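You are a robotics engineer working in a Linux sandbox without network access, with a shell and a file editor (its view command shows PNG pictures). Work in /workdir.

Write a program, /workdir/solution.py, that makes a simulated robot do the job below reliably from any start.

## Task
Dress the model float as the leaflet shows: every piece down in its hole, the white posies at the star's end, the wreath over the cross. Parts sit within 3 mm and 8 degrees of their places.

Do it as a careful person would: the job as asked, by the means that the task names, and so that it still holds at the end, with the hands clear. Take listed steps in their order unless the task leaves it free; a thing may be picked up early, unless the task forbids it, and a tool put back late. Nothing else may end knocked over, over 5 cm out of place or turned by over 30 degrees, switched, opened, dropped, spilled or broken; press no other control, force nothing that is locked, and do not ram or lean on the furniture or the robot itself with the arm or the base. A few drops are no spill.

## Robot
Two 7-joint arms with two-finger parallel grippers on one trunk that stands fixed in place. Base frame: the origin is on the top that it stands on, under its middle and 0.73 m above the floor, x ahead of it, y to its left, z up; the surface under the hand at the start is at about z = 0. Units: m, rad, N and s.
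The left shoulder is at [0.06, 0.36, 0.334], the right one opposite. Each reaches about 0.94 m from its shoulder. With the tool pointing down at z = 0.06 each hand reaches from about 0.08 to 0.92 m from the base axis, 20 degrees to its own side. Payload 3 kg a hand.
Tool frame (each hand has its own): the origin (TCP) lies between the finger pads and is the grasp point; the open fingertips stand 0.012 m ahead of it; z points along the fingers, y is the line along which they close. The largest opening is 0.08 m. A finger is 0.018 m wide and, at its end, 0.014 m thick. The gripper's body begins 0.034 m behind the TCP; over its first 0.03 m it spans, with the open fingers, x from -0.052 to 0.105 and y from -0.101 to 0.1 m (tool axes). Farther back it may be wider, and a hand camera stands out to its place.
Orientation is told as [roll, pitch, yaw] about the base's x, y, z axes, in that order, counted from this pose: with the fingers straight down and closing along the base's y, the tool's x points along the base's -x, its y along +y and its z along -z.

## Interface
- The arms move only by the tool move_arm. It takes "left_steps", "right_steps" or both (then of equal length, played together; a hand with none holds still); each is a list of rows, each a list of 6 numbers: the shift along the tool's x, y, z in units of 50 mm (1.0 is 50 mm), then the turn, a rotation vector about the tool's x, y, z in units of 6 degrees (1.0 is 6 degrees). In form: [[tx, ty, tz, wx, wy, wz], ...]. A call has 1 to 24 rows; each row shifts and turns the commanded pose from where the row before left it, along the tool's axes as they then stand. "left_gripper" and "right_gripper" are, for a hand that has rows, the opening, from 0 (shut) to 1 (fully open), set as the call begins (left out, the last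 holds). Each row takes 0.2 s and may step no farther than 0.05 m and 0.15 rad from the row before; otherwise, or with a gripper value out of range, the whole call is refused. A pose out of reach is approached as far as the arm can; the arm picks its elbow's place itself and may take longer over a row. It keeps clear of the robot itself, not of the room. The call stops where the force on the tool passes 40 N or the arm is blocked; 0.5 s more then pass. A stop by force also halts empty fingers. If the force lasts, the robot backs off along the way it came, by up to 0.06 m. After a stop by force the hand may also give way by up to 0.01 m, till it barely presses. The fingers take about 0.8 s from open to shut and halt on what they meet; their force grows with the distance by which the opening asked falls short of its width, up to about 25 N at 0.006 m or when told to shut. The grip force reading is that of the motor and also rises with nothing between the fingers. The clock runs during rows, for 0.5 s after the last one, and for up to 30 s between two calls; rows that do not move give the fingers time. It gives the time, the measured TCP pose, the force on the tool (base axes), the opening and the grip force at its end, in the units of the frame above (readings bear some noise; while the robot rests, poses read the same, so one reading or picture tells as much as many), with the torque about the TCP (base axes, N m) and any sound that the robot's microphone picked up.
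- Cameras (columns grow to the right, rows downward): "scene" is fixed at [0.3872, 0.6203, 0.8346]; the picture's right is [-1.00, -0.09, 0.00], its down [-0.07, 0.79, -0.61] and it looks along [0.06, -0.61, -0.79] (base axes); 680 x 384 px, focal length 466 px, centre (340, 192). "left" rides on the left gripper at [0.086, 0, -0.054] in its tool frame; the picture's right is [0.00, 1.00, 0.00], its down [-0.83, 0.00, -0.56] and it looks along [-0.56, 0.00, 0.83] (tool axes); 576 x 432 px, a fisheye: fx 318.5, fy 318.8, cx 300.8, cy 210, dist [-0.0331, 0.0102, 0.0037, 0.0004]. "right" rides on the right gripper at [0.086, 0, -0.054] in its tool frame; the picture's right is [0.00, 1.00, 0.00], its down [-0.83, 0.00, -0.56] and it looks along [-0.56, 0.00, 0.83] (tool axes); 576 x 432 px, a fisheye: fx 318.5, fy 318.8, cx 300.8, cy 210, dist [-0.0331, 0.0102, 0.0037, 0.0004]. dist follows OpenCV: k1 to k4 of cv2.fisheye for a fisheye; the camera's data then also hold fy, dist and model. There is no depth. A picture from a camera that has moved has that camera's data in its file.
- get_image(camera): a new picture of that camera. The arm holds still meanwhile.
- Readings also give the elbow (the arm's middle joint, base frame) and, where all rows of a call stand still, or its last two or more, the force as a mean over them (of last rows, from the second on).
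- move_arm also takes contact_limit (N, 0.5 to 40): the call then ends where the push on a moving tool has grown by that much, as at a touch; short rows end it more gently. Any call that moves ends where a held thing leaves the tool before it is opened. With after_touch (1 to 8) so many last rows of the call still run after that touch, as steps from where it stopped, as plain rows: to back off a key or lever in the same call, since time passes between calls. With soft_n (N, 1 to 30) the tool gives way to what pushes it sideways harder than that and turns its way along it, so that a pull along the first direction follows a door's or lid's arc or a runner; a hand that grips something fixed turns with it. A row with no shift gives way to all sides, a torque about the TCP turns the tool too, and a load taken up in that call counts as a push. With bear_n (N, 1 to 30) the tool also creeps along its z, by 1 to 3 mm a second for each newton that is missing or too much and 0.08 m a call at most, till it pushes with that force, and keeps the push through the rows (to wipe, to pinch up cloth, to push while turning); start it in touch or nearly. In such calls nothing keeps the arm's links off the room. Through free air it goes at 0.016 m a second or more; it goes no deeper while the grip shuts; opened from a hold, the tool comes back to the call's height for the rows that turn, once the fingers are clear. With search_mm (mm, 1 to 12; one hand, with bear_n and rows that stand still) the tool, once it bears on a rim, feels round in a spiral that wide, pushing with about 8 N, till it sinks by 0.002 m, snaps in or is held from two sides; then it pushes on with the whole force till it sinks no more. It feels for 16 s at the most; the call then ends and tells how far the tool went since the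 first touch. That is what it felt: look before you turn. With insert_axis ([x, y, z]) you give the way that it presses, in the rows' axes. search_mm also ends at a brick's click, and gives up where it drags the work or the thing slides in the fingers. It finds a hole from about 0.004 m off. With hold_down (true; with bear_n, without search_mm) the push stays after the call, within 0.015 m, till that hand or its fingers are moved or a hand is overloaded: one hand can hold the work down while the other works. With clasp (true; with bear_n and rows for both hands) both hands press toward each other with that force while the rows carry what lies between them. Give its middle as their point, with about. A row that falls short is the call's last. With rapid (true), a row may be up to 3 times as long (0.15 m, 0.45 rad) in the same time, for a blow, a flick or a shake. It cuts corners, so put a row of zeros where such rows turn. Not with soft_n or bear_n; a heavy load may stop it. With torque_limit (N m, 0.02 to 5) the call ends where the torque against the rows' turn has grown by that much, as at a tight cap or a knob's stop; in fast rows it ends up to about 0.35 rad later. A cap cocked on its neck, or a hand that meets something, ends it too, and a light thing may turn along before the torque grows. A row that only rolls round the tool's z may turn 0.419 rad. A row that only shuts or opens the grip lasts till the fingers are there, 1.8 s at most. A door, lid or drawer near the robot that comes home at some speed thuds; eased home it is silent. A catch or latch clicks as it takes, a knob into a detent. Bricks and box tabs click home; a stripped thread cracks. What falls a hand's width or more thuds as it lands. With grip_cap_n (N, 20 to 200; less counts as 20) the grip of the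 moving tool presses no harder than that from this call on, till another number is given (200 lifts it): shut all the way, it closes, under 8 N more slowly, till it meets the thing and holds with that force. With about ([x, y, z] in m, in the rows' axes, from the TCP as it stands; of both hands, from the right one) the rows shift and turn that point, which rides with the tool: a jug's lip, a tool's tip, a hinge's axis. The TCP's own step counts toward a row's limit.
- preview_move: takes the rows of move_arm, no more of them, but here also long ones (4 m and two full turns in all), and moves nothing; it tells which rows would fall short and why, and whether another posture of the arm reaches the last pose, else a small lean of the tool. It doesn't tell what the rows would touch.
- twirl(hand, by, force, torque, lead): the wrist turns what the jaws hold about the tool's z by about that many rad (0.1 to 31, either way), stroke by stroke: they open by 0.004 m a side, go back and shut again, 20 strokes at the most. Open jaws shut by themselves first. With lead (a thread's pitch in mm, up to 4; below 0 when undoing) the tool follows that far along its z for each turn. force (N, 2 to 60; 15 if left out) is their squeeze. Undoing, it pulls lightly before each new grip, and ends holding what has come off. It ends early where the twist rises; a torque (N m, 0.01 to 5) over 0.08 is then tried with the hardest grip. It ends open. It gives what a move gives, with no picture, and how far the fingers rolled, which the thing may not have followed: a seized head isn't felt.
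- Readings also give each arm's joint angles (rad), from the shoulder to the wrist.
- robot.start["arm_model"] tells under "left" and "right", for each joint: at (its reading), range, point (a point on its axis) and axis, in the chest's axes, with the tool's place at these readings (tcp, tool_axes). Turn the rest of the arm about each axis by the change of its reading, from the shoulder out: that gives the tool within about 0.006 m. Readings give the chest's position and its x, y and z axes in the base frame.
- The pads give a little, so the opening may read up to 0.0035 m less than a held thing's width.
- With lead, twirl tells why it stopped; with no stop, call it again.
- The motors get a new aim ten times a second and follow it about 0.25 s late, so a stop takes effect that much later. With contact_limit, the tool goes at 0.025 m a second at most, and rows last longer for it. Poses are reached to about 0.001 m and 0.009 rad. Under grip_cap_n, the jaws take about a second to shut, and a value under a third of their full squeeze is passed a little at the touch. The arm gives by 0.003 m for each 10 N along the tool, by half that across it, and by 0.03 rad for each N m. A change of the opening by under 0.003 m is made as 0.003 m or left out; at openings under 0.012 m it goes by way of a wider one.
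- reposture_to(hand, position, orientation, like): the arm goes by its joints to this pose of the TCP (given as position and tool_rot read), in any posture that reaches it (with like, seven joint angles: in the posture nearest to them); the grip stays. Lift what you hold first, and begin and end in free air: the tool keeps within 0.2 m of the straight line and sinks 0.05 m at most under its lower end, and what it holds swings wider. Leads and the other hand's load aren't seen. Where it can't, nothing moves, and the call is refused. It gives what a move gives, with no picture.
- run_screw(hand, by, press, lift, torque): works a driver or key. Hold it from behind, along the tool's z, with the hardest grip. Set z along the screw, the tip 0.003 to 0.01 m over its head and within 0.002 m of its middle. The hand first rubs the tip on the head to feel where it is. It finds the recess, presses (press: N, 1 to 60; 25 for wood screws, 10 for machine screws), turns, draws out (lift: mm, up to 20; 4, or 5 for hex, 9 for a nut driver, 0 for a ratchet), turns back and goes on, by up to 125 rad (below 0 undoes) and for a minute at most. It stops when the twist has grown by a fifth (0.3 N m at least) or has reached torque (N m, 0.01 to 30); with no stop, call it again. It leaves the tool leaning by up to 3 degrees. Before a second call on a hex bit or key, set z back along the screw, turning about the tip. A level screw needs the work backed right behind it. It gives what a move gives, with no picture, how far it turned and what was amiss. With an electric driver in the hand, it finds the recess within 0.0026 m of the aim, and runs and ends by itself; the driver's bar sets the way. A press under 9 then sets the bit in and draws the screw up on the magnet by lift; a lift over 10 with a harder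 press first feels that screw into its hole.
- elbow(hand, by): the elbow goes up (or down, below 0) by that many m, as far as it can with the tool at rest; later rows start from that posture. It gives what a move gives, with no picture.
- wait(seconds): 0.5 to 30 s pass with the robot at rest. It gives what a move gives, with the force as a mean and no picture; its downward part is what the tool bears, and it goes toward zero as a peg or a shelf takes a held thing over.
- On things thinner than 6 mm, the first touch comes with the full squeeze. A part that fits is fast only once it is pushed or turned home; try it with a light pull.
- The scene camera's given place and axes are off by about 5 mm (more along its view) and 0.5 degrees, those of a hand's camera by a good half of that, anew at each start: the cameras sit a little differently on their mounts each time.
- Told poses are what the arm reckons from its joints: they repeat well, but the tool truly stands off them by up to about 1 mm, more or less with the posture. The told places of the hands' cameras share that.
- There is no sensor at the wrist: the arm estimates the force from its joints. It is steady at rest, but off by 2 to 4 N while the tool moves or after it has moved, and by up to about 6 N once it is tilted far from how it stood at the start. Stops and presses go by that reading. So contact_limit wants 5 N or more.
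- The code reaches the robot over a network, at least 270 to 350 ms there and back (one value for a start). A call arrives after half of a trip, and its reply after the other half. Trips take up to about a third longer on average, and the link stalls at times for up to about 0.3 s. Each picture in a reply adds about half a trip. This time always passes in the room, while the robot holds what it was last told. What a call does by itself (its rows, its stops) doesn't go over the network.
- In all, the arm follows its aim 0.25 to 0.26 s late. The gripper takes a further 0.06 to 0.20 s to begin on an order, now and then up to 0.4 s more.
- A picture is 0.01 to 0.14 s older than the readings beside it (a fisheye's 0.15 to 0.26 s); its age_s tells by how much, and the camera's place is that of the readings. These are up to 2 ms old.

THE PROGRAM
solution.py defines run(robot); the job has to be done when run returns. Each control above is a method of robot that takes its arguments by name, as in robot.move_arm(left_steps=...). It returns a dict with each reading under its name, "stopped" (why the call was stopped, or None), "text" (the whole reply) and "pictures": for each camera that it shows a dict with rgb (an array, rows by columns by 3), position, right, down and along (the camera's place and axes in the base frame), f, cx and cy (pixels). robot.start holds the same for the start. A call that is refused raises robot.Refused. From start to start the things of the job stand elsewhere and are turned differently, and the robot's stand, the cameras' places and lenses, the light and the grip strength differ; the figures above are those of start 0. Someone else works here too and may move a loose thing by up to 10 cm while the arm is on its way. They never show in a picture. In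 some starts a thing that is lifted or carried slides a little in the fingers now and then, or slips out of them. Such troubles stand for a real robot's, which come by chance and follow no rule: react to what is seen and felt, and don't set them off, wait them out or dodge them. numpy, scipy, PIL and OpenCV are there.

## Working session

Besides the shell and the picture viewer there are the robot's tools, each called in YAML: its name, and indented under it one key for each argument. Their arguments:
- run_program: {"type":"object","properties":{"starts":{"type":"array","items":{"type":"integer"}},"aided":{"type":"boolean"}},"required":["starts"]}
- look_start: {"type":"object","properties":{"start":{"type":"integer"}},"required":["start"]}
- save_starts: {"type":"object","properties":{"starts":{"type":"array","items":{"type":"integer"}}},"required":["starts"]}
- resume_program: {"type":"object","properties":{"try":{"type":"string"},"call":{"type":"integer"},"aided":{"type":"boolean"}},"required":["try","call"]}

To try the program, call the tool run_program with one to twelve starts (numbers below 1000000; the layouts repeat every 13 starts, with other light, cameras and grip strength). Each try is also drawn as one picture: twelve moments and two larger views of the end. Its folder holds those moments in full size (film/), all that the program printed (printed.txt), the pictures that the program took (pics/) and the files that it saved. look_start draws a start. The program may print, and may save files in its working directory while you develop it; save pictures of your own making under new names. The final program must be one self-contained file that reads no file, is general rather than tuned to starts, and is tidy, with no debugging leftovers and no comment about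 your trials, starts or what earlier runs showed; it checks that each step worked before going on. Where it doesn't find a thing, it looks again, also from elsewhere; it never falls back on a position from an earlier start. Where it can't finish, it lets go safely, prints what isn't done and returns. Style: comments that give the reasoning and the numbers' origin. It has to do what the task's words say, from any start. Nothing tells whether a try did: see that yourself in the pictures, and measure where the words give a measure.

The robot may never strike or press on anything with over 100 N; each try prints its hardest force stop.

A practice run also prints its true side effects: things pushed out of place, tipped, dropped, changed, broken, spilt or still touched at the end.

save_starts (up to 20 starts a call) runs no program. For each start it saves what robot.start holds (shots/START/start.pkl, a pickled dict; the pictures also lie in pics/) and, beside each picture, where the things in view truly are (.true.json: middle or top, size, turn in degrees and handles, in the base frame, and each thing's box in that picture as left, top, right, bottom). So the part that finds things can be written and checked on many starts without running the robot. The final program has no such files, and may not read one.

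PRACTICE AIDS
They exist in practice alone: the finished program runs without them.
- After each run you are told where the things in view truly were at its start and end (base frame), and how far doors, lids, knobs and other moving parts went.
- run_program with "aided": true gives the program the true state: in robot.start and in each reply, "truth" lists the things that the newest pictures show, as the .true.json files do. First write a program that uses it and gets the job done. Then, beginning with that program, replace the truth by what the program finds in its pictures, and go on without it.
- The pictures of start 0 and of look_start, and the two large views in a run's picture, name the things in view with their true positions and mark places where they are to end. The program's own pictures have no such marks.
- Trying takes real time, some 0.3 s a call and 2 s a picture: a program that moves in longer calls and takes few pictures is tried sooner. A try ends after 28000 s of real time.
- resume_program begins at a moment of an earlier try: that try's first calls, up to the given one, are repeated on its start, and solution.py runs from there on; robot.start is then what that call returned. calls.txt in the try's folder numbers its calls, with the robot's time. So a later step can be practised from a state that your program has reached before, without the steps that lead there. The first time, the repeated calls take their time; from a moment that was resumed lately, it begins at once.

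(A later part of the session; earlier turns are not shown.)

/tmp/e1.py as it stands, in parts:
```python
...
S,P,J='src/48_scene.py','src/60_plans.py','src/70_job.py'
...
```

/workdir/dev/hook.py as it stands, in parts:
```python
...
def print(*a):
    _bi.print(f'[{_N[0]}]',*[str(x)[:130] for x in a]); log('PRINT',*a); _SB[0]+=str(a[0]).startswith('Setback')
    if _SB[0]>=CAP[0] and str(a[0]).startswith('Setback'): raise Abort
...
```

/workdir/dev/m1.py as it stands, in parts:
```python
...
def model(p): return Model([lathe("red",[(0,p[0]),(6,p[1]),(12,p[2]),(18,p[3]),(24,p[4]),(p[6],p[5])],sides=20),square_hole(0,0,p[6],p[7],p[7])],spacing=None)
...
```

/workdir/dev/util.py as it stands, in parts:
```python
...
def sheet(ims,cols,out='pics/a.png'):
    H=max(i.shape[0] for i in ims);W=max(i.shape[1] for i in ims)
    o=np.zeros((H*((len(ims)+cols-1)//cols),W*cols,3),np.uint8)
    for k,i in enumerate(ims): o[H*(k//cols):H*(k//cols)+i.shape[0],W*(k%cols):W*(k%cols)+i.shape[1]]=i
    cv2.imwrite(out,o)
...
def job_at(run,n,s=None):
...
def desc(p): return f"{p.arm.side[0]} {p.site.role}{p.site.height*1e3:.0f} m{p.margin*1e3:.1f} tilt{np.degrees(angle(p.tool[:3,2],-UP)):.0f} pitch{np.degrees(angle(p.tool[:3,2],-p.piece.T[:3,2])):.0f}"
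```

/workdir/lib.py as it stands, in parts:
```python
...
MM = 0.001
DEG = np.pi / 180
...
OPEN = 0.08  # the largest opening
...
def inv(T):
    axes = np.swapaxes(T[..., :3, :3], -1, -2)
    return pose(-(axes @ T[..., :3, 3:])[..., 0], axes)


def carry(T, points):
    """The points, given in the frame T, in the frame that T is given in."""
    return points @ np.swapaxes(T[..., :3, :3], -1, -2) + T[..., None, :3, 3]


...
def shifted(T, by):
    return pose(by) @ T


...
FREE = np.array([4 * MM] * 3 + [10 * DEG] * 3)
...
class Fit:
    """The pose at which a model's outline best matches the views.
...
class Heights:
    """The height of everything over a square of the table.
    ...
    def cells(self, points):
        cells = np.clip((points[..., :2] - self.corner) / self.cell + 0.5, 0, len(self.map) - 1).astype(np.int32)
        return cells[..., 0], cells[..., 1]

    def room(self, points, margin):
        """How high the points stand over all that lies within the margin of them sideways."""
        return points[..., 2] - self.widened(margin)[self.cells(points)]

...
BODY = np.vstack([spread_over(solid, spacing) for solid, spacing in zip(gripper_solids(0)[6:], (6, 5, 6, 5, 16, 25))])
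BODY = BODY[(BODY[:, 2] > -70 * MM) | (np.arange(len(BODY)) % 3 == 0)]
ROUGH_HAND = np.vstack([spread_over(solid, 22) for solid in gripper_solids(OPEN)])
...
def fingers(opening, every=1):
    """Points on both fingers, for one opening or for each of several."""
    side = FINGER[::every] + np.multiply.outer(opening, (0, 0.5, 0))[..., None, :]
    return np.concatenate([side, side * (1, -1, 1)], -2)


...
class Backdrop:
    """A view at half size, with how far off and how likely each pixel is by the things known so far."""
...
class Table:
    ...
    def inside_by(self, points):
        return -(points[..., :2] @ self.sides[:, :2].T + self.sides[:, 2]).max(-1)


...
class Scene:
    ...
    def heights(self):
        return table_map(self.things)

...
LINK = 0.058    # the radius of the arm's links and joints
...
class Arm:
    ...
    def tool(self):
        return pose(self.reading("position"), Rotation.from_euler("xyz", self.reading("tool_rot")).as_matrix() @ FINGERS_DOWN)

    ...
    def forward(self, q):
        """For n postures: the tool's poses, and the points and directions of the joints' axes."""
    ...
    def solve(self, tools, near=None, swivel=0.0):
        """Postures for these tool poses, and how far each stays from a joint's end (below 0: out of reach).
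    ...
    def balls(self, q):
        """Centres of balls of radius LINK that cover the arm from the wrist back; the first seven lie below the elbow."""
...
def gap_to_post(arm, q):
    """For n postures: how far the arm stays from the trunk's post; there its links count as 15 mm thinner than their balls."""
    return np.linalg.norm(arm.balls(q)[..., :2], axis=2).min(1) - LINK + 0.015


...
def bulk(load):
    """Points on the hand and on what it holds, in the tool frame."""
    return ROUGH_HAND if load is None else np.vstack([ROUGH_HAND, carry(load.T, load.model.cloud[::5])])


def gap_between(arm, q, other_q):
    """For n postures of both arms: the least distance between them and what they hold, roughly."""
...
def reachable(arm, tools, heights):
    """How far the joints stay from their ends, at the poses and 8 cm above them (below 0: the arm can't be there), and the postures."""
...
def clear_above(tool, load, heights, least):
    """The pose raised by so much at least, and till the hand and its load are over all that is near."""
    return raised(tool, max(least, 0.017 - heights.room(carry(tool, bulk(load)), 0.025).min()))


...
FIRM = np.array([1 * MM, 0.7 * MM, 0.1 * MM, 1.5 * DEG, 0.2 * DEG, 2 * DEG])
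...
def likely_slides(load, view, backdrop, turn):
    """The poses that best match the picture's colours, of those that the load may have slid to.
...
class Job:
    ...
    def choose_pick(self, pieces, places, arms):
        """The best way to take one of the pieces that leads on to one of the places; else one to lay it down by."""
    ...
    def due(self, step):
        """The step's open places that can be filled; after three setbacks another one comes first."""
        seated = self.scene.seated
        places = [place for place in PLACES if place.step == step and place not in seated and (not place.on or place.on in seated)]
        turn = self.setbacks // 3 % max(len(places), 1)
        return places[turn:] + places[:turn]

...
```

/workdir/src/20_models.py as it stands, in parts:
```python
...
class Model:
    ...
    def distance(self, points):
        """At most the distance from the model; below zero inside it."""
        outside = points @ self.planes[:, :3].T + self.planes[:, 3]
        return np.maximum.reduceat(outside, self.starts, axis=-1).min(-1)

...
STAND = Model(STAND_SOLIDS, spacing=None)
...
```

```bash
cd /workdir && export OMP_NUM_THREADS=1 OPENBLAS_NUM_THREADS=1; cat runs/0[123]*/printed.txt | grep "where it was" | sed 's/^\[[0-9]*\] //' | sort | uniq -c; grep -n "STAND_SOLIDS\|LEAFLET" -A3 src/20_models.py | head -30; cat > dev/w1.py <<'E'
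from dev.util import *
def topmap(J,S=.9,marks=()):
    sc=J.scene; H=Heights(sc.things,(0.35,0),.65,2*MM); m=H.map
    im=cv2.applyColorMap(np.clip(np.sqrt(m/.3)*255,0,255).astype(np.uint8),cv2.COLORMAP_TURBO)
    g=np.stack([*np.meshgrid(np.arange(len(m)),np.arange(len(m)),indexing='ij')],-1)*H.cell+H.corner
    ins=sc.table.inside_by(np.c_[g.reshape(-1,2),np.zeros(m.size)]).reshape(m.shape); im[(ins<0)&(m==0)]=(120,120,120)
    for P,c in marks:
        i,j=H.cells(np.atleast_2d(P)); im[i,j]=c
    return im[::-1,::-1].copy()
if __name__=='__main__':
    J,v=job_at('036_start1418',195); a=topmap(J,marks=[(carry(shifted(J.arms[1].tool,(-.016,-.025,.14)),bulk(J.arms[1].load)),(255,255,255))])
    J,v=job_at('036_start1418',411); R=J.arms[1]; q=np.array([[1.17,-.56,.17,2.87,.4,1.41,1.09]]); T=R.forward(q)[0][0]; P=carry(T,np.vstack([BODY,fingers(OPEN)]))
    print(T.round(2), 'room',J.scene.heights().room(P,0).min(), 'stand',STAND.distance(P).min(),'balls',R.balls(q)[0].round(3), STAND.distance(R.balls(q)[0]))
    for t in J.scene.things:
        d=t.model.distance(carry(inv(t.T),P)).min(); e=t.model.distance(carry(inv(t.T),R.balls(q)[0][:7])).min()-LINK
        if min(d,e)<.08: print(t.kind,d,e)
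    b=topmap(J,marks=[(P,(255,255,255))]); sheet([a,b],2)
E
python -m dev.w1
```

```text
      5 Setback: the board isn't where it was.
      2 Setback: the candlestick isn't where it was.
      3 Setback: the float isn't where it was.
      7 Setback: the knocker isn't where it was.
      5 Setback: the lantern isn't where it was.
      3 Setback: the white posy isn't where it was.
      3 Setback: the wreath isn't where it was.
177:LEAFLET = Model([("paper", np.array([(x, y, z) for x in (-212, 212) for y, z in ((0, 0), (150, 260), (153, 258), (3, 0))], float)),
178-                 box("paper", 212, (0, 190), (0, 1))], spacing=8)
179-# The robot's own fixed parts in the base frame: the trunk's post with its foot and plate, and the arms' feet.
180:STAND_SOLIDS = [lathe("robot", [(0, 50), (60, 50)], (10, 3)), box("robot", (-65, 65), 35, (60, 130)),
181-                lathe("robot", [(130, 26), (900, 26)])] + [solid for y in (-360, 360) for solid in (
182-                    box("robot", (-60, 80), (y - 92, y + 92), (0, 25)), box("robot", (-90, 60), (y - 70, y + 70), (25, 110)),
183-                    lathe("robot", [(0, 73), (30, 73), (140, 58)], (60, y)), lathe("robot", [(140, 58), (390, 58)], (60, y)))]
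184:STAND = Model(STAND_SOLIDS, spacing=None)
185-
186-# A piece's frame has z along its axis and its origin where it rests on the
187-# face that it is stuck into; its pin is below that.
[[-0.9  -0.11 -0.43  0.05]
 [ 0.08  0.91 -0.4  -0.14]
 [ 0.44 -0.4  -0.81  0.23]
 [ 0.    0.    0.    1.  ]] room -0.00239813782047954 stand 0.023168044543620432 balls [[ 0.14 -0.05  0.41]
 [ 0.11 -0.12  0.45]
 [ 0.05 -0.09  0.46]
 [ 0.04 -0.15  0.51]
 [ 0.05 -0.22  0.56]
 [ 0.06 -0.28  0.6 ]
 [ 0.04 -0.33  0.65]
 [ 0.06 -0.46  0.65]
 [-0.04 -0.43  0.64]
 [ 0.12 -0.39  0.33]
 [-0.   -0.33  0.33]
 [ 0.04 -0.41  0.41]
 [ 0.02 -0.45  0.48]
 [ 0.01 -0.48  0.55]] [0.13 0.14 0.08 0.13 0.17 0.21 0.26 0.26 0.25 0.01 0.01 0.02 0.09 0.16]
stand 0.023168044543620432 0.01743882653468943
leaflet -0.0016392882612593686 0.08524063557703113
```

View /workdir/pics/a.png

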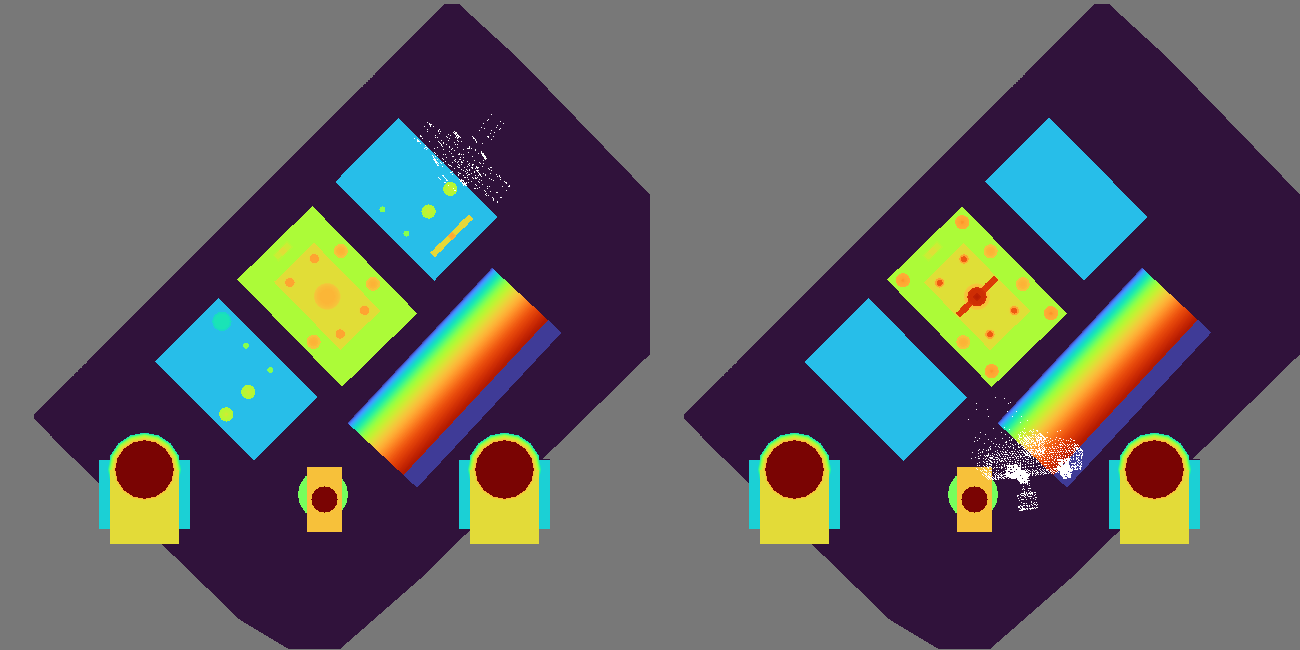

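```bash
cd /workdir && export OMP_NUM_THREADS=1 OPENBLAS_NUM_THREADS=1; cat > dev/w2.py <<'E'
from dev.util import *
import re
J,v=job_at('036_start1418',411); A={'l':J.arms[0],'r':J.arms[1]}
rows=[]
for d in sorted(glob.glob('runs/036_*')):
    ts={int(l.split()[0]):float(l.split()[1]) for l in open(d+'/calls.txt')}
    last={}
    for l in open(d+'/log.txt'):
        m=re.match(r'\s+\[(\d+)\] t\d+ (\w) (\w+) .*q \[(.*?)\]',l)
        if not m: continue
        n,s,c=int(m[1]),m[2],m[3]; q=np.array(m[4].split(),float)
        if c=='repo' and s in last and len(last)==2:
            a=A[s]; qq=q
            if n==1383 and '1418' in d: qq=np.array([1.87,-0.48,0.22,2.86,0.09,0.72,0.95])
            Q=np.linspace(last[s],qq,15); P=carry(a.forward(Q)[0],ROUGH_HAND)
            rows.append((np.linalg.norm(P[...,:2],axis=-1).min(),gap_to_post(a,Q).min(),gap_between(a,Q,last['r' if s=='l' else 'l'][None]).min(),ts[n]-ts[n-1],np.abs(qq-last[s]).max(),P[...,2].min(),d[-4:],n,s))
        last[s]=q
print(len(rows))
for k in (0,1,2):
    print('sorted by',k)
    for r in sorted(rows,key=lambda r:r[k])[:14]: print('  hand %.3f link %.3f other %.3f dur %.1f dq %.1f low %.2f'%r[:6],*r[6:])
E
python -m dev.w2; grep -h REFUSED runs/036_*/log.txt | wc -l;  grep -c REFUSED runs/036_*/log.txt | tr '\n' ' '
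```

```text
4
runs/036_start1306/log.txt:0 runs/036_start1318/log.txt:0 runs/036_start1334/log.txt:0 runs/036_start1351/log.txt:0 runs/036_start1361/log.txt:0 runs/036_start1367/log.txt:0 runs/036_start1388/log.txt:0 runs/036_start1395/log.txt:0 runs/036_start1404/log.txt:0 runs/036_start1418/log.txt:4 runs/036_start1437/log.txt:0 runs/036_start1454/log.txt:0 Traceback (most recent call last):
  File "<frozen runpy>", line 203, in _run_module_as_main
  File "<frozen runpy>", line 88, in _run_code
  File "/workdir/dev/w2.py", line 16, in <module>
    rows.append((np.linalg.norm(P[...,:2],axis=-1).min(),gap_to_post(a,Q).min(),gap_between(a,Q,last['r' if s=='l' else 'l'][None]).min(),ts[n]-ts[n-1],np.abs(qq-last[s]).max(),P[...,2].min(),d[-4:],n,s))
                                                                                                                                          ~~^^^
KeyError: 1775
```

```bash
cd /workdir && export OMP_NUM_THREADS=1 OPENBLAS_NUM_THREADS=1; python - <<'E'
from dev.sub import *
sub('dev/w2.py',"    last={}\n","    last={}; off=0\n")
sub('dev/w2.py',"        if not m: continue\n","        off+='REFUSED' in l\n        if not m: continue\n")
sub('dev/w2.py',"ts[n]-ts[n-1]","ts[n-off]-ts[n-off-1]")
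E
python -m dev.w2
```

```text
2045
sorted by 0
  hand 0.001 link -0.025 other 0.079 dur 2.1 dq 1.2 low 0.21 1418 1383 r
  hand 0.004 link 0.005 other 0.070 dur 3.6 dq 1.6 low 0.63 1367 640 l
  hand 0.004 link -0.015 other 0.066 dur 3.8 dq 1.6 low 0.45 1367 636 l
  hand 0.009 link -0.011 other 0.072 dur 3.1 dq 0.8 low 0.44 1367 626 l
  hand 0.009 link -0.011 other 0.072 dur 4.2 dq 0.8 low 0.44 1367 628 l
  hand 0.025 link -0.004 other 0.083 dur 2.9 dq 0.7 low 0.10 1361 305 r
  hand 0.028 link 0.037 other 0.125 dur 2.0 dq 0.5 low 0.29 1418 1487 l
  hand 0.031 link 0.037 other 0.129 dur 2.1 dq 0.6 low 0.29 1418 1489 l
  hand 0.037 link -0.027 other 0.063 dur 2.2 dq 0.7 low 0.24 1361 616 r
  hand 0.039 link 0.076 other 0.127 dur 5.0 dq 0.9 low 0.27 1418 882 l
  hand 0.043 link 0.020 other 0.039 dur 2.9 dq 1.3 low 0.12 1361 600 r
  hand 0.043 link 0.014 other 0.045 dur 2.9 dq 1.4 low 0.13 1361 610 r
  hand 0.048 link 0.067 other 0.052 dur 2.7 dq 1.1 low 0.30 1334 202 l
  hand 0.048 link 0.020 other 0.034 dur 2.8 dq 1.3 low 0.12 1361 601 r
sorted by 1
  hand 0.037 link -0.027 other 0.063 dur 2.2 dq 0.7 low 0.24 1361 616 r
  hand 0.001 link -0.025 other 0.079 dur 2.1 dq 1.2 low 0.21 1418 1383 r
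  hand 0.079 link -0.021 other 0.045 dur 2.4 dq 0.4 low 0.14 1351 864 r
  hand 0.004 link -0.015 other 0.066 dur 3.8 dq 1.6 low 0.45 1367 636 l
  hand 0.009 link -0.011 other 0.072 dur 3.1 dq 0.8 low 0.44 1367 626 l
  hand 0.009 link -0.011 other 0.072 dur 4.2 dq 0.8 low 0.44 1367 628 l
  hand 0.025 link -0.004 other 0.083 dur 2.9 dq 0.7 low 0.10 1361 305 r
  hand 0.004 link 0.005 other 0.070 dur 3.6 dq 1.6 low 0.63 1367 640 l
  hand 0.063 link 0.006 other 0.076 dur 2.0 dq 0.7 low 0.13 1367 64 r
  hand 0.063 link 0.006 other 0.087 dur 3.6 dq 1.6 low 0.12 1367 66 r
  hand 0.106 link 0.009 other 0.033 dur 2.5 dq 0.4 low 0.14 1388 622 r
  hand 0.081 link 0.011 other 0.018 dur 2.2 dq 0.7 low 0.18 1361 637 r
  hand 0.112 link 0.011 other 0.097 dur 2.6 dq 0.9 low 0.09 1388 583 r
  hand 0.090 link 0.013 other 0.045 dur 2.5 dq 0.9 low 0.24 1351 408 r
sorted by 2
  hand 0.199 link 0.115 other -0.020 dur 2.4 dq 0.7 low 0.20 1318 466 r
  hand 0.183 link 0.115 other -0.013 dur 2.4 dq 0.6 low 0.20 1318 470 r
  hand 0.117 link 0.037 other -0.013 dur 2.5 dq 0.8 low 0.18 1418 344 r
  hand 0.107 link 0.037 other -0.013 dur 3.5 dq 1.5 low 0.15 1418 346 r
  hand 0.119 link 0.037 other -0.007 dur 2.8 dq 1.0 low 0.17 1351 56 r
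  hand 0.137 link 0.137 other -0.004 dur 5.2 dq 2.1 low 0.37 1361 259 l
  hand 0.168 link 0.067 other -0.004 dur 2.5 dq 0.8 low 0.17 1351 102 r
  hand 0.168 link 0.067 other -0.004 dur 3.1 dq 0.8 low 0.17 1351 103 r
  hand 0.213 link 0.091 other -0.004 dur 2.5 dq 0.9 low 0.19 1361 74 r
  hand 0.213 link 0.091 other -0.004 dur 5.2 dq 0.7 low 0.19 1361 76 r
  hand 0.459 link 0.224 other -0.003 dur 3.7 dq 0.9 low 0.24 1367 168 r
  hand 0.109 link 0.025 other -0.000 dur 2.2 dq 0.8 low 0.20 1351 113 r
  hand 0.311 link 0.218 other 0.002 dur 3.2 dq 1.0 low 0.26 1334 482 r
  hand 0.432 link 0.224 other 0.003 dur 3.8 dq 1.6 low 0.25 1388 153 r
```

```bash
cd /workdir && L=runs/036_start1367/log.txt; a=$(grep -n "^    \[607\]\|^    \[606\]" $L | head -1 | cut -d: -f1); sed -n "$((a-4)),$((a+62))p" $L | grep -v "fit confirm\|fit measure \|fit find_load" | cut -c1-250
```

```text
      load lantern [-29.   -0.4 -13. ] [0.72 0.01 0.69] doubts 0
    [604] t984 l move n2 [391.6 514.4 469.4] q [-0.4 -0.6 -0.   2.3 -0.   1.5 -0.8] F [-1.  0. -1.] w45.4   
    [605] t988 l repo n0 [304.7 -79.9 468.7] q [ 0.9 -0.4  0.3  2.4 -1.   0.9 -1.3] F [-2. -0. -0.] w45.4   
    [607] t989 l move n3 grip=0.44 [305.5 -79.9 368. ] q [ 0.9 -0.3  0.3  2.5 -1.2  0.8 -1. ] F [-2.  1.  1.] w35.6   
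    [608] look left v162
      fit hand_over lantern n130 s0.37 w0.40 d[ 0.8 -0.6 -1.4] r[0.5 0.3 1. ] 
    [610] t993 l move n3 cont=6 [350.9 -90.2 336.3] q [ 0.8 -0.2  0.3  2.4 -1.3  0.7 -1. ] F [-3.  0. -0.] w35.6   
    [611] look left v163
      fit hand_over lantern n296 s0.38 w0.37 d[ 1.9 -1.7 -4.3] r[0.9 0.5 2. ] 
    [613] t996 l move n2 cont=6 [373.1 -95.6 319.1] q [ 0.8 -0.1  0.3  2.4 -1.4  0.7 -0.9] F [-4.  2. -0.] w35.6 stopped in row 2 (left hand): TOUCH (hand on the other arm)  
    [614] t998 l move n5 [296.5 -79.1 372.9] q [ 0.9 -0.3  0.4  2.5 -1.1  0.8 -1.1] F [-2.  1. -1.] w35.6   
    [615] look right v164
      load lantern [-28.9  -0.4 -13. ] [0.72 0.01 0.69] doubts 0
PRINT Setback: the hands met.
> hand_over right  
    [617] t1002 l move n3 [296.2 -78.9 473.6] q [ 0.9 -0.4  0.3  2.4 -0.9  0.9 -1.3] F [-3.  0. -2.] w35.6   
    [618] t1005 l repo n0 [391.1 515.  472.9] q [-0.4 -0.6  0.   2.3  0.   1.5 -0.8] F [ 0. -1. -1.] w35.6   
    [620] t1007 l move n2 [392.1 514.7 387.3] q [-0.4 -0.6 -0.   2.5 -0.   1.2 -0.8] F [-2. -0.  1.] w35.6   
    [621] t1009 r repo n0 [ 315.4 -120.   305. ] q [ 0.3 -0.2 -0.1  2.7  1.1  1.6 -0.5] F [-2.  0. -2.] w24.5   
    [622] look right v165
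      load lantern [-28.9  -0.6 -13. ] [0.72 0.01 0.69] doubts 0
    [624] t1012 l move n3 [391.2 514.8 495. ] q [-0.4 -0.6  0.   2.2  0.   1.5 -0.8] F [-2.  0. -0.] w35.6   
    [625] t1014 l repo n0 [454.9 251.  479. ] q [ 0.4 -0.6  0.2  2.4 -0.7  1.3 -1. ] F [-2.  2.  0.] w35.6   
    [626] t1017 l repo n0 [213.2 -80.2 494.8] q [ 1.2 -0.5  0.3  2.5 -1.4  1.1 -1.2] F [-2.  0. -1.] w35.6   
    [627] PREVIEW left hand would fall short: row 2, 3, 4 (row 2: the arm would meet the robot's body; short by 0.03 m and 0.0 rad; no clear posture reaches the last pose from here; it does with the tool turned by [0.035, -0.017, 0.262] rad about the
PRINT Setback: the left hand can't get there from its posture.
> hand_over right  
    [628] t1022 l repo n0 [455.3 250.8 476.3] q [ 0.4 -0.6  0.2  2.4 -0.7  1.3 -1. ] F [-2.  1.  0.] w35.6   
    [629] t1024 l repo n0 [391.6 515.  487.5] q [-0.4 -0.6 -0.   2.2  0.   1.5 -0.8] F [-1. -1.  0.] w35.6   
    [631] t1026 l move n3 [391.3 514.8 387.6] q [-0.4 -0.6 -0.   2.5 -0.   1.3 -0.8] F [-2. -0.  0.] w35.6   
    [632] t1028 r repo n0 [326.7 -24.1 296.5] q [ 0.4 -0.   0.1  2.3  0.8  1.5  0.2] F [-1.  1.  0.] w24.5   
    [633] look right v166
      load lantern [-28.8  -0.4 -13. ] [0.72 0.02 0.69] doubts 0
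    [635] t1031 l move n4 [391.2 513.9 528.9] q [-0.4 -0.6 -0.   2.1  0.   1.6 -0.8] F [-1. -1.  0.] w35.6   
    [636] t1035 l repo n0 [217.1 -26.2 530. ] q [ 1.2 -0.5  0.4  2.4 -1.3  1.6  0.5] F [-2.  0. -0.] w35.6   
    [637] PREVIEW left hand would fall short: row 4, 5, 6 (row 4: the arm would meet the robot's body; short by 0.03 m and 0.0 rad; no clear posture reaches the last pose from here; it does with the tool turned by [0.0, 0.209, 0.157] rad about the ba
PRINT Setback: the left hand can't get there from its posture.
> hand_over right  
    [639] t1038 l move n5 [216.9 -24.9 727.2] q [ 1.2 -0.5  0.4  2.  -1.3  1.6  0.1] F [-3.  0. -1.] w35.6   
    [640] t1042 l repo n0 [391.7 515.1 727.8] q [-0.4 -0.3 -0.   1.3 -0.   2.1 -0.8] F [-2. -1. -0.] w35.6   
    [642] t1045 l move n8 [390.9 514.9 387.8] q [-0.4 -0.6 -0.   2.5 -0.   1.2 -0.8] F [-1.  1.  2.] w35.6   
    [643] t1047 r repo n0 [ 450.8 -165.1  339.1] q [-0.1  0.2  0.1  2.2  1.   1.9 -0.7] F [-1. -2. -0.] w24.5   
    [644] look right v167
      load lantern [-29.   -0.4 -12.9] [0.72 0.   0.69] doubts 0
    [646] t1050 l move n2 [390.6 514.8 459.6] q [-0.4 -0.6 -0.   2.3 -0.   1.4 -0.8] F [-2. -1. -1.] w35.6   
    [647] t1052 l repo n0 [514.6 270.  450.9] q [ 0.4 -0.3  0.1  2.2 -0.7  1.3 -1.2] F [-3.  0.  1.] w35.6   
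    [648] t1055 l repo n0 [ 345.1 -150.   458.9] q [ 1.1 -0.1  0.2  2.1 -1.5  1.2 -1.7] F [-2. -0. -0.] w35.6   
    [650] t1058 l move n3 grip=0.44 [ 344.7 -149.5  358.9] q [ 1.1  0.1  0.2  2.2 -1.6  1.3 -1.5] F [-2.  1.  0.] w35.6   
    [651] look left v168
      fit hand_over lantern n121 s0.67 w0.62 d[ 0.1 -2.8  2. ] r[ 0.1 -0.9  3.7] 
    [653] t1062 l move n3 cont=6 [ 397.7 -157.8  347.3] q [ 1.1  0.2  0.2  2.1 -1.6  1.3 -1.5] F [-3.  0. -1.] w35.6   
    [654] look left v169
      fit hand_over lantern n294 s0.68 w0.65 d[-1.  -3.   2.5] r[ 0.3 -0.7  4.5] 
    [656] t1065 l move n2 cont=6 [ 429.  -157.6  340.4] q [ 1.1  0.2  0.2  2.1 -1.6  1.2 -1.5] F [-7.  0.  1.] w35.6   
    [657] t1066 l move n1 grip=0.0 [ 428.1 -158.4  340.8] q [ 1.1  0.2  0.2  2.1 -1.6  1.2 -1.5] F [-8. -1.  0.] w25.9   
    [658] t1068 r move n1 grip=0.81 [ 450.4 -165.6  338.5] q [-0.1  0.2  0.1  2.2  1.   1.9 -0.7] F [0. 1. 0.] w64.4   
    [659] t1070 r move n5 [ 497.8 -228.8  346.5] q [-0.2  0.3  0.   2.   0.9  2.  -0.7] F [ 0. -2. -1.] w64.4   
    [660] look left v170
      load lantern [ 4.5 -1.2 54. ] [-0.12  0.03 -0.99] doubts 0
> seat left lantern@[ 83. 127.] 
    [661] t1074 r repo n0 [ 391.6 -515.1  387.3] q [-0.4 -0.6 -0.   2.5 -0.   1.3 -0.8] F [0. 1. 1.] w64.4   
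```

```bash
cd /workdir && L=runs/036_start1361/log.txt; a=$(grep -n "^    \[598\]\|^    \[599\]" $L | head -1 | cut -d: -f1); sed -n "$((a-5)),$((a+36))p" $L | grep -v "fit confirm\|fit measure \|fit find_load" | cut -c1-220
```

```text
    [592] t997 r repo n0 [ 87.3 148.8 299.8] q [-0.3  0.4  1.8  2.3 -0.2  1.  -1.3] F [ 1. -0.  1.] w45.0   
    [594] t999 r move n5 grip=1.0 [ 87.4 149.4 120.2] q [ 0.4  0.5  1.   2.4 -0.5  0.6 -1.2] F [ 1. -0.  2.] w80.0   
    [595] look right v161
    [596] t1004 r repo n0 [ 68.4 148.9 125.7] q [0.5 0.4 0.9 2.4 0.3 0.4 1.5] F [2. 0. 1.] w80.0   
    [597] look right v162
    [599] t1007 r move n1 [ 67.9 148.5 150. ] q [0.5 0.3 1.  2.4 0.4 0.5 1.4] F [ 1. -1.  0.] w80.0   
    [600] t1010 r repo n0 [ 65.7 148.2 149.7] q [ 0.4  0.4  1.1  2.4 -0.1  0.6  0.1] F [ 1. -1. -0.] w80.0   
    [601] t1012 r repo n0 [ 88.3 154.3 149.8] q [ 0.3  0.5  1.2  2.3 -0.6  0.7 -1.2] F [ 1. -2.  1.] w80.0   
    [603] t1014 r move n1 grip=1.0 [ 87.8 153.4 120.1] q [ 0.4  0.6  1.1  2.3 -0.6  0.7 -1.2] F [ 0. -2.  0.] w80.0   
    [604] look right v163
  chose <lantern [ 45. 157.  14.] right foot23 m3.0 tilt2 op31 sk0 ptilt92> 1.1s
    [605] PREVIEW right hand would fall short: row 5, 6, 7, 8, 9, 10, 11 (row 5: the arm would meet the robot's body; short by 0.003 m and 0.052 rad; another posture of the arm reaches the last pose)
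PRINT Setback: the right hand can't get there from its posture.
  chose <lantern [ 45. 157.  14.] right foot23 m3.0 tilt2 op31 sk0 ptilt92> 1.2s
> take <lantern [ 45. 157.  14.] right foot23 m3.0 tilt2 op31 sk0 ptilt92> 
    [608] t1019 r move n1 [ 88.4 153.  148.9] q [ 0.3  0.5  1.2  2.3 -0.6  0.7 -1.2] F [ 1. -1.  0.] w80.0   
    [609] t1022 r repo n0 [ 60.6 149.1 151.4] q [ 0.4  0.4  1.1  2.4 -0.1  0.5  0.2] F [ 1. -1.  1.] w80.0   
    [610] t1025 r repo n0 [ 66.6 146.2 150.4] q [0.4 0.3 1.1 2.5 0.3 0.4 1.6] F [ 0. -1.  0.] w80.0   
    [612] t1026 r move n1 grip=1.0 [ 66.4 145.8 125.1] q [0.5 0.4 1.  2.5 0.3 0.3 1.6] F [ 0. -0.  1.] w80.0   
    [613] look right v164
    [615] t1029 r move n4 [ 66.2 145.6 265. ] q [ 0.2 -0.3  1.3  2.4  0.9  0.9  1.3] F [ 0. -0.  1.] w80.0   
    [616] t1032 r repo n0 [ 422.  -114.7  333.8] q [-0.1 -0.4  0.6  2.4  0.5  1.1  1.1] F [ 1. -1.  1.] w80.0   
    [617] t1034 r repo n0 [ 391.2 -514.6  387.4] q [-0.4 -0.6  0.   2.5  0.   1.2  0.9] F [ 2. -1.  1.] w80.0   
    [618] t1037 r repo n0 [ 433.1 -142.6  255.3] q [-0.1 -0.1  0.7  2.3 -0.2  1.2  0.7] F [ 1. -2.  1.] w80.0   
    [619] t1039 r repo n0 [ 43.2 146.1 265.5] q [ 0.1  0.4  1.5  2.2 -0.4  1.1  0.5] F [ 2. -0.  1.] w80.0   
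    [621] t1042 r move n4 grip=1.0 [ 44.5 147.8 126.9] q [ 0.5  0.6  1.1  2.2 -0.6  0.9  0.6] F [ 2. -0.  1.] w80.0   
    [622] look right v165
    [624] t1045 r move n7 grip=1.0 [ 39.5 148.5 127.9] q [ 0.6  0.5  1.   2.2 -0.5  0.8  0.9] F [0. 0. 0.] w80.0   
    [625] look right v166
  chose <lantern [ 45. 157.  12.] right foot23 m4.5 tilt1 op31 sk0 ptilt89> 1.1s
    [626] t1049 r repo n0 [ 52.4 165.6  68.7] q [ 0.6  0.7  0.9  2.2 -1.   0.7  1.4] F [ 1. -2.  1.] w80.0   
    [628] t1050 r move n1 grip=0.39 [ 52.8 164.5  68.8] q [ 0.6  0.7  0.9  2.2 -1.   0.7  1.4] F [ 3. -1.  1.] w31.0   
    [629] look right v167
    [631] t1054 r move n4 cont=6 [ 52.3 165.1  14.3] q [ 0.7  0.8  0.8  2.2 -1.1  0.6  1.5] F [ 1. -1.  1.] w31.0   
```

```bash
cd /workdir && for r in 1334 1361 1454; do L=runs/036_start$r/log.txt; echo == $r; grep -B14 "should hold it" $L | grep -v "fit confirm\|fit measure \| repo \|PREV" | grep "look\|fit\|load\|PRINT" | cut -c1-170; done; echo; cat runs/036_*/log.txt | grep "fit hand_over" | sed 's/.*hand_over //; s/ n[0-9]* s/ /' | awk '{k=($2=="posy")?$2:$1; s=($2=="posy")?$3:$2; b=int(s*10); c[k" "b]++} END{for(x in c) print x, c[x]}' | sort | tr '\n' ';'; L=runs/036_start1454/log.txt; grep -B12 -A3 "can't reach its aim" $L | grep -v "fit " | cut -c1-170 | head -50
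```

```text
== 1334
    [189] look right v056
      fit find_load knocker n145 s0.51 w0.52 d[-0.3 -0.4 -1.3] r[-0.2  0.3  0.2] 
      load knocker [-0.  -0.1 12.1] [-0.88 -0.    0.48] doubts 0
    [193] look left v057
      fit hand_over knocker n136 s0.33 w0.35 d[0.7 0.6 1.3] r[ 0.4  0.7 -0.2] 
    [195] look right v058
      fit find_load knocker n146 s0.45 w0.49 d[-0.2 -0.2 -1.2] r[-0.5  0.1 -0.5] 
      load knocker [ 0.4  0.  10.3] [-0.64  0.    0.77] doubts 0
PRINT Setback: the knocker isn't where the right hand should hold it.
== 1361
    [331] look right v092
      fit find_load candlestick n86 s0.35 w0.40 d[-0.5 -0.8 -0.6] r[-0.2 -0.5  0.7] 
      load candlestick [-7.9 -0.  12.1] [-0.91  0.    0.41] doubts 1
    [335] look left v093
      fit hand_over candlestick n142 s0.35 w0.38 d[ 0.2  0.1 -2.1] r[-0.1  0.2 -0.6] 
    [338] look left v094
      fit hand_over candlestick n293 s0.25 w0.27 d[-2.1 -2.4 -3.1] r[-0.5  0.2 -0.4] 
    [340] look right v095
      fit find_load candlestick n85 s0.30 w0.38 d[-0.3 -0.5 -0.4] r[ 0.   0.2 -0. ] 
      load candlestick [-5.9 -0.1  9.5] [-0.33 -0.02  0.94] doubts 0
PRINT Setback: the candlestick isn't where the right hand should hold it.
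== 1454
    [403] look right v119
      fit find_load candlestick n77 s0.60 w0.56 d[ 0.3  0.3 -0.9] r[ 0.1 -0.2 -0.7] 
      load candlestick [-7.  -1.6  4.5] [-0.89  0.18  0.43] doubts 0
    [405] look left v120
      fit hand_over candlestick n118 s0.23 w0.28 d[-1.7 -0.3 -2.7] r[-0.   0.2 -0. ] 
    [407] look right v121
      fit find_load candlestick n68 s0.59 w0.52 d[ 0.7  0.9 -0.6] r[-2.9  2.1 -1.8] 
      load candlestick [-7.2 -1.4  4.5] [-0.9   0.11  0.43] doubts 0
PRINT Setback: the candlestick isn't where the right hand should hold it.
    [410] look right v122
      fit find_load candlestick n71 s0.59 w0.57 d[-0.1 -0.6 -0.6] r[-1.1  0.5 -1.3] 
      load candlestick [-7.2 -1.3  4.5] [-0.89  0.15  0.43] doubts 0
    [412] look left v123
      fit hand_over candlestick n136 s0.30 w0.32 d[ 0.3  0.7 -1. ] r[-0.   0.1 -0.5] 
    [414] look right v124
      fit find_load candlestick n72 s0.60 w0.60 d[-0.3 -0.5 -0.5] r[-0.8  0.  -0.7] 
      load candlestick [-7.1 -1.2  4.5] [-0.89  0.16  0.43] doubts 0
PRINT Setback: the candlestick isn't where the right hand should hold it.

candlestick 2 2;candlestick 3 2;candlestick 6 4;candlestick 7 7;candlestick 8 3;knocker 3 1;knocker 5 1;knocker 6 6;knocker 7 6;knocker 8 1;lantern 3 2;lantern 5 2;lantern 6 9;lantern 7 1;posy 5 1;posy 6 7;posy 7 12;  chose <knocker [708. -36.   9.] right foot-2 m6.0 tilt22 op49 sk0 ptilt97> 0.4s
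> take <knocker [708. -36.   9.] right foot-2 m6.0 tilt22 op49 sk0 ptilt97> 
    [126] t241 r repo n0 [699.6 -39.9 122.4] q [ 0.4  0.8  0.   1.3 -0.   1.1  0.1] F [-1.  1.  0.] w70.5   
    [128] t243 r move n1 grip=1.0 [698.4 -39.7 122.7] q [ 0.4  0.8  0.   1.3 -0.   1.1  0.1] F [-1.  1. -0.] w79.9   
    [129] look right v042
  chose <knocker [708. -36.   9.] right foot-2 m6.0 tilt22 op49 sk0 ptilt97> 0.4s
PRINT Setback: the right hand can't reach its aim.
  chose <knocker [708. -36.   9.] right foot-2 m6.0 tilt22 op49 sk0 ptilt97> 0.4s
> take <knocker [708. -36.   9.] right foot-2 m6.0 tilt22 op49 sk0 ptilt97> 
    [130] t250 r repo n0 [716.9 -31.8 122.6] q [ 0.4  0.8  0.1  1.5 -0.1  0.7 -3. ] F [-1.  0. -2.] w79.9   
    [131] look right v043
  chose <knocker [709. -36.   9.] right foot-2 m6.0 tilt22 op49 sk0 ptilt97> 0.4s
PRINT Setback: the right hand can't reach its aim.
  chose <knocker [709. -36.   9.] right foot-2 m6.0 tilt22 op49 sk0 ptilt97> 0.4s
> take <knocker [709. -36.   9.] right foot-2 m6.0 tilt22 op49 sk0 ptilt97> 
    [132] t257 r repo n0 [699.7 -39.6 122.7] q [ 0.4  0.8  0.   1.3 -0.   1.1  0.1] F [-2. -1.  0.] w79.9   
    [133] look right v044
  chose <knocker [708. -36.   9.] right foot-2 m4.5 tilt22 op49 sk0 ptilt97> 0.3s
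PRINT Setback: the right hand can't reach its aim.
  chose <knocker [708. -36.   9.] right foot-2 m4.5 tilt22 op49 sk0 ptilt97> 0.3s
> take <knocker [708. -36.   9.] right foot-2 m4.5 tilt22 op49 sk0 ptilt97> 
    [134] t264 r repo n0 [716.9 -32.9 122.7] q [ 0.4  0.8  0.1  1.6 -0.1  0.7 -3. ] F [-2.  0. -2.] w79.9   
```

```bash
cd /workdir && grep -n "^class Fit" -A75 src/30_seeing.py; grep -n "^FREE\|^FLAT" src/*.py
```

```text
184:class Fit:
185-    """The pose at which a model's outline best matches the views.
186-
187-    The model may leave T by about `slack`: three shifts and three turns in `frame`.
188-    `support` is the share of the outline that lies on an edge in the pictures, and `weakest`
189-    that share among the edges that face the worst way: a box that slid along its side keeps the others.
190-    """
191-
192-    def __init__(self, model, T, views, slack, frame=None, others=(), spreads=(4, 2, 1.2, 1)):
193-        frame = pose(spot(T, model.centre)) if frame is None else frame
194-        self.T, self.support, self.weakest, self.count = T, 0.0, 1.0, 0
195-        moved = np.zeros(6)
196-        step = 3 if model.radius < 0.1 else 7
197-        for spread in spreads:
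198-            parts = []
199-            for view in views:
200-                points, normals, rough = outline(view, model, self.T, others, step)
201-                if len(points) >= 8:
202-                    points = carry(self.T, points)
203-                    miss, clear, slope = edge_equations(view, points, normals, rough, spread)
204-                    lever = np.cross(points - spot(frame, moved[:3]), slope)
205-                    parts.append((np.hstack([slope @ frame[:3, :3], lever @ frame[:3, :3]]), miss, weight_of(clear), clear))
206-            if not parts:
207-                return
208-            rows, miss, weight, clear = (np.concatenate(part) for part in zip(*parts))
209-            change = solve_robustly(rows, miss, weight, slack, moved, spread)
210-            moved = moved + change
211-            self.T = frame @ pose(moved[:3], rot(moved[3:])) @ inv(frame) @ T
212-        on_edge = clear * np.exp(-0.5 * (miss - rows @ change) ** 2)
213-        facing_way = (unit(rows[:, :2]) @ rot(np.outer(np.arange(0, 180, 15) * DEG, UP))[:, :2, 0].T) ** 4
214-        self.support, self.count = on_edge.mean(), len(miss)
215-        self.weakest = ((on_edge @ facing_way + 6) / (facing_way.sum(0) + 6)).min()  # under six points prove nothing
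216-
217-
218-def calibrate(thing, views, mount, others=()):
219-    """Find a camera's mount error (changed in place) together with the pose of a thing on the table."""
220-    prior = np.array([4 * MM] * 3 + [0.5 * DEG] * 3 + [0.1, 0.1, 0.3])
221-    for spread in (6, 4, 3, 2, 1.5, 1, 1):
222-        parts = []
223-        for view in views:
224-            points, normals, rough = outline(view, thing.model, thing.T, others, 5)
225-            if len(points) >= 30:
226-                points, axes = carry(thing.T, points), view.camera[:3, :3]
227-                miss, clear, slope = edge_equations(view, points, normals, rough, spread)
228-                yaw = np.cross(points - thing.T[:3, 3], slope)[:, 2:]
229-                parts.append((np.hstack([-slope @ axes, -np.cross(points - view.eye, slope) @ axes, slope[:, :2], yaw]),
230-                              miss, 4 * weight_of(clear)))
231-        if not parts:
232-            return
233-        rows, miss, weight = (np.concatenate(part) for part in zip(*parts))
234-        offset = np.r_[mount[:3, 3], turn_of(mount[:3, :3]), 0, 0, 0]
235-        change = solve_robustly(rows, miss, weight, prior, offset, spread)
236-        mount[:] = mount @ pose(change[:3], rot(change[3:6]))
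237-        thing.T = pose(thing.T[:3, 3] + (*change[6:8], 0), rot(UP * change[8]) @ thing.T[:3, :3])
238-
src/30_seeing.py:94:FLAT = np.array([4 * MM, 4 * MM, 1e-6, 1e-6, 1e-6, 10 * DEG])
src/30_seeing.py:95:FREE = np.array([4 * MM] * 3 + [10 * DEG] * 3)
```

```bash
cd /workdir && export OMP_NUM_THREADS=1 OPENBLAS_NUM_THREADS=1; cat > dev/w3.py <<'E'
from dev.util import *
J,v=job_at('036_start1454',43); S=J.scene; p=[t for t in S.loose if t.kind=='knocker'][0]; a=J.arms[1]
m=J.choose_pick([p],J.due(1),[a]); print(desc(m)); g=clear_above(m.start,None,S.heights(),.03); print(m.tool[:3,3],g[:3,3])
s,q=reachable(a,m.tool[None],S.heights()); print(s,q,a.range[6]); print(a.solve(g[None],q))
for run,n,k in (('036_start1334',56,57),('036_start1361',92,93),('036_start1454',119,120),('036_start1454',122,123),('036_start1367',161,162),('035_start7771',36,37)):
    J,v=job_at(run,n); w=rv(run,k); S=J.scene; a=[a for a in J.arms if a.load][0]; L=a.load; tool=a.tool; t=time.time()
    views=[v,w]; B=[Backdrop(x,S.table,S.things) for x in views]
    G=likely_slides(L,v,B,25*DEG)+likely_slides(L,v,B,75*DEG)+[tool@L.gripped]
    f=max((Fit(L.model,T,views,FREE,spreads=(6,4,2.5,1.5)) for T in G),key=lambda f:f.support); T=inv(tool)@f.T
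    one=lambda T,x:Fit(L.model,T,[x],FIRM,tool,spreads=(2.5,1.5)).support
    print(run,n,L.kind,'was',(L.T[:3,3]*1e3).round(1),L.T[:3,2],'%.2f %.2f'%(one(tool@L.T,v),one(tool@L.T,w)),'now',(T[:3,3]*1e3).round(1),T[:3,2],'%.2f: %.2f %.2f'%(f.support,one(f.T,v),one(f.T,w)),'%.1fs'%(time.time()-t))
E
python -m dev.w3
```

```text
r foot-2 m6.0 tilt22 pitch75
[ 0.7  -0.04  0.02] [ 0.71 -0.04  0.07]
[0.3] [[ 0.45  1.43  0.03  0.5  -0.    1.6   0.06]] [-3.65  2.08]
(array([[ 0.45,  1.37,  0.03,  0.47, -0.  ,  1.69,  0.07]]), array([-1.]))
036_start1334 56 knocker was [-1.4  0.  12.1] [-0.88  0.    0.48] 0.51 0.36 now [-2.4 -0.  12.7] [-0.59 -0.03  0.81] 0.67: 0.71 0.69 0.6s
036_start1361 92 candlestick was [-7.9 -0.  12.1] [-0.91  0.    0.41] 0.33 0.31 now [-8.5  0.4 11.4] [-0.31 -0.03  0.95] 0.63: 0.57 0.72 0.6s
036_start1454 119 candlestick was [-7.9 -1.2  4.5] [-0.89  0.18  0.42] 0.61 0.23 now [-8. -1.  8.] [-0.96  0.26  0.11] 0.40: 0.34 0.44 0.6s
036_start1454 122 candlestick was [-7.2 -1.4  4.5] [-0.9   0.11  0.43] 0.60 0.30 now [ 2.3 -2.  -2.8] [-0.9   0.27  0.34] 0.45: 0.52 0.41 0.7s
036_start1367 161 lantern was [-28.9  -0.6 -13. ] [0.72 0.01 0.69] 0.56 0.36 now [-28.3   0.2 -12.5] [0.78 0.01 0.63] 0.57: 0.53 0.66 0.8s
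035_start7771 36 lantern was [ 2.2 -0.6  7.6] [ 0.9  -0.43  0.11] 0.25 0.32 now [ 7.1 -0.5  5. ] [ 0.74 -0.47  0.48] 0.31: 0.31 0.30 0.9s
```

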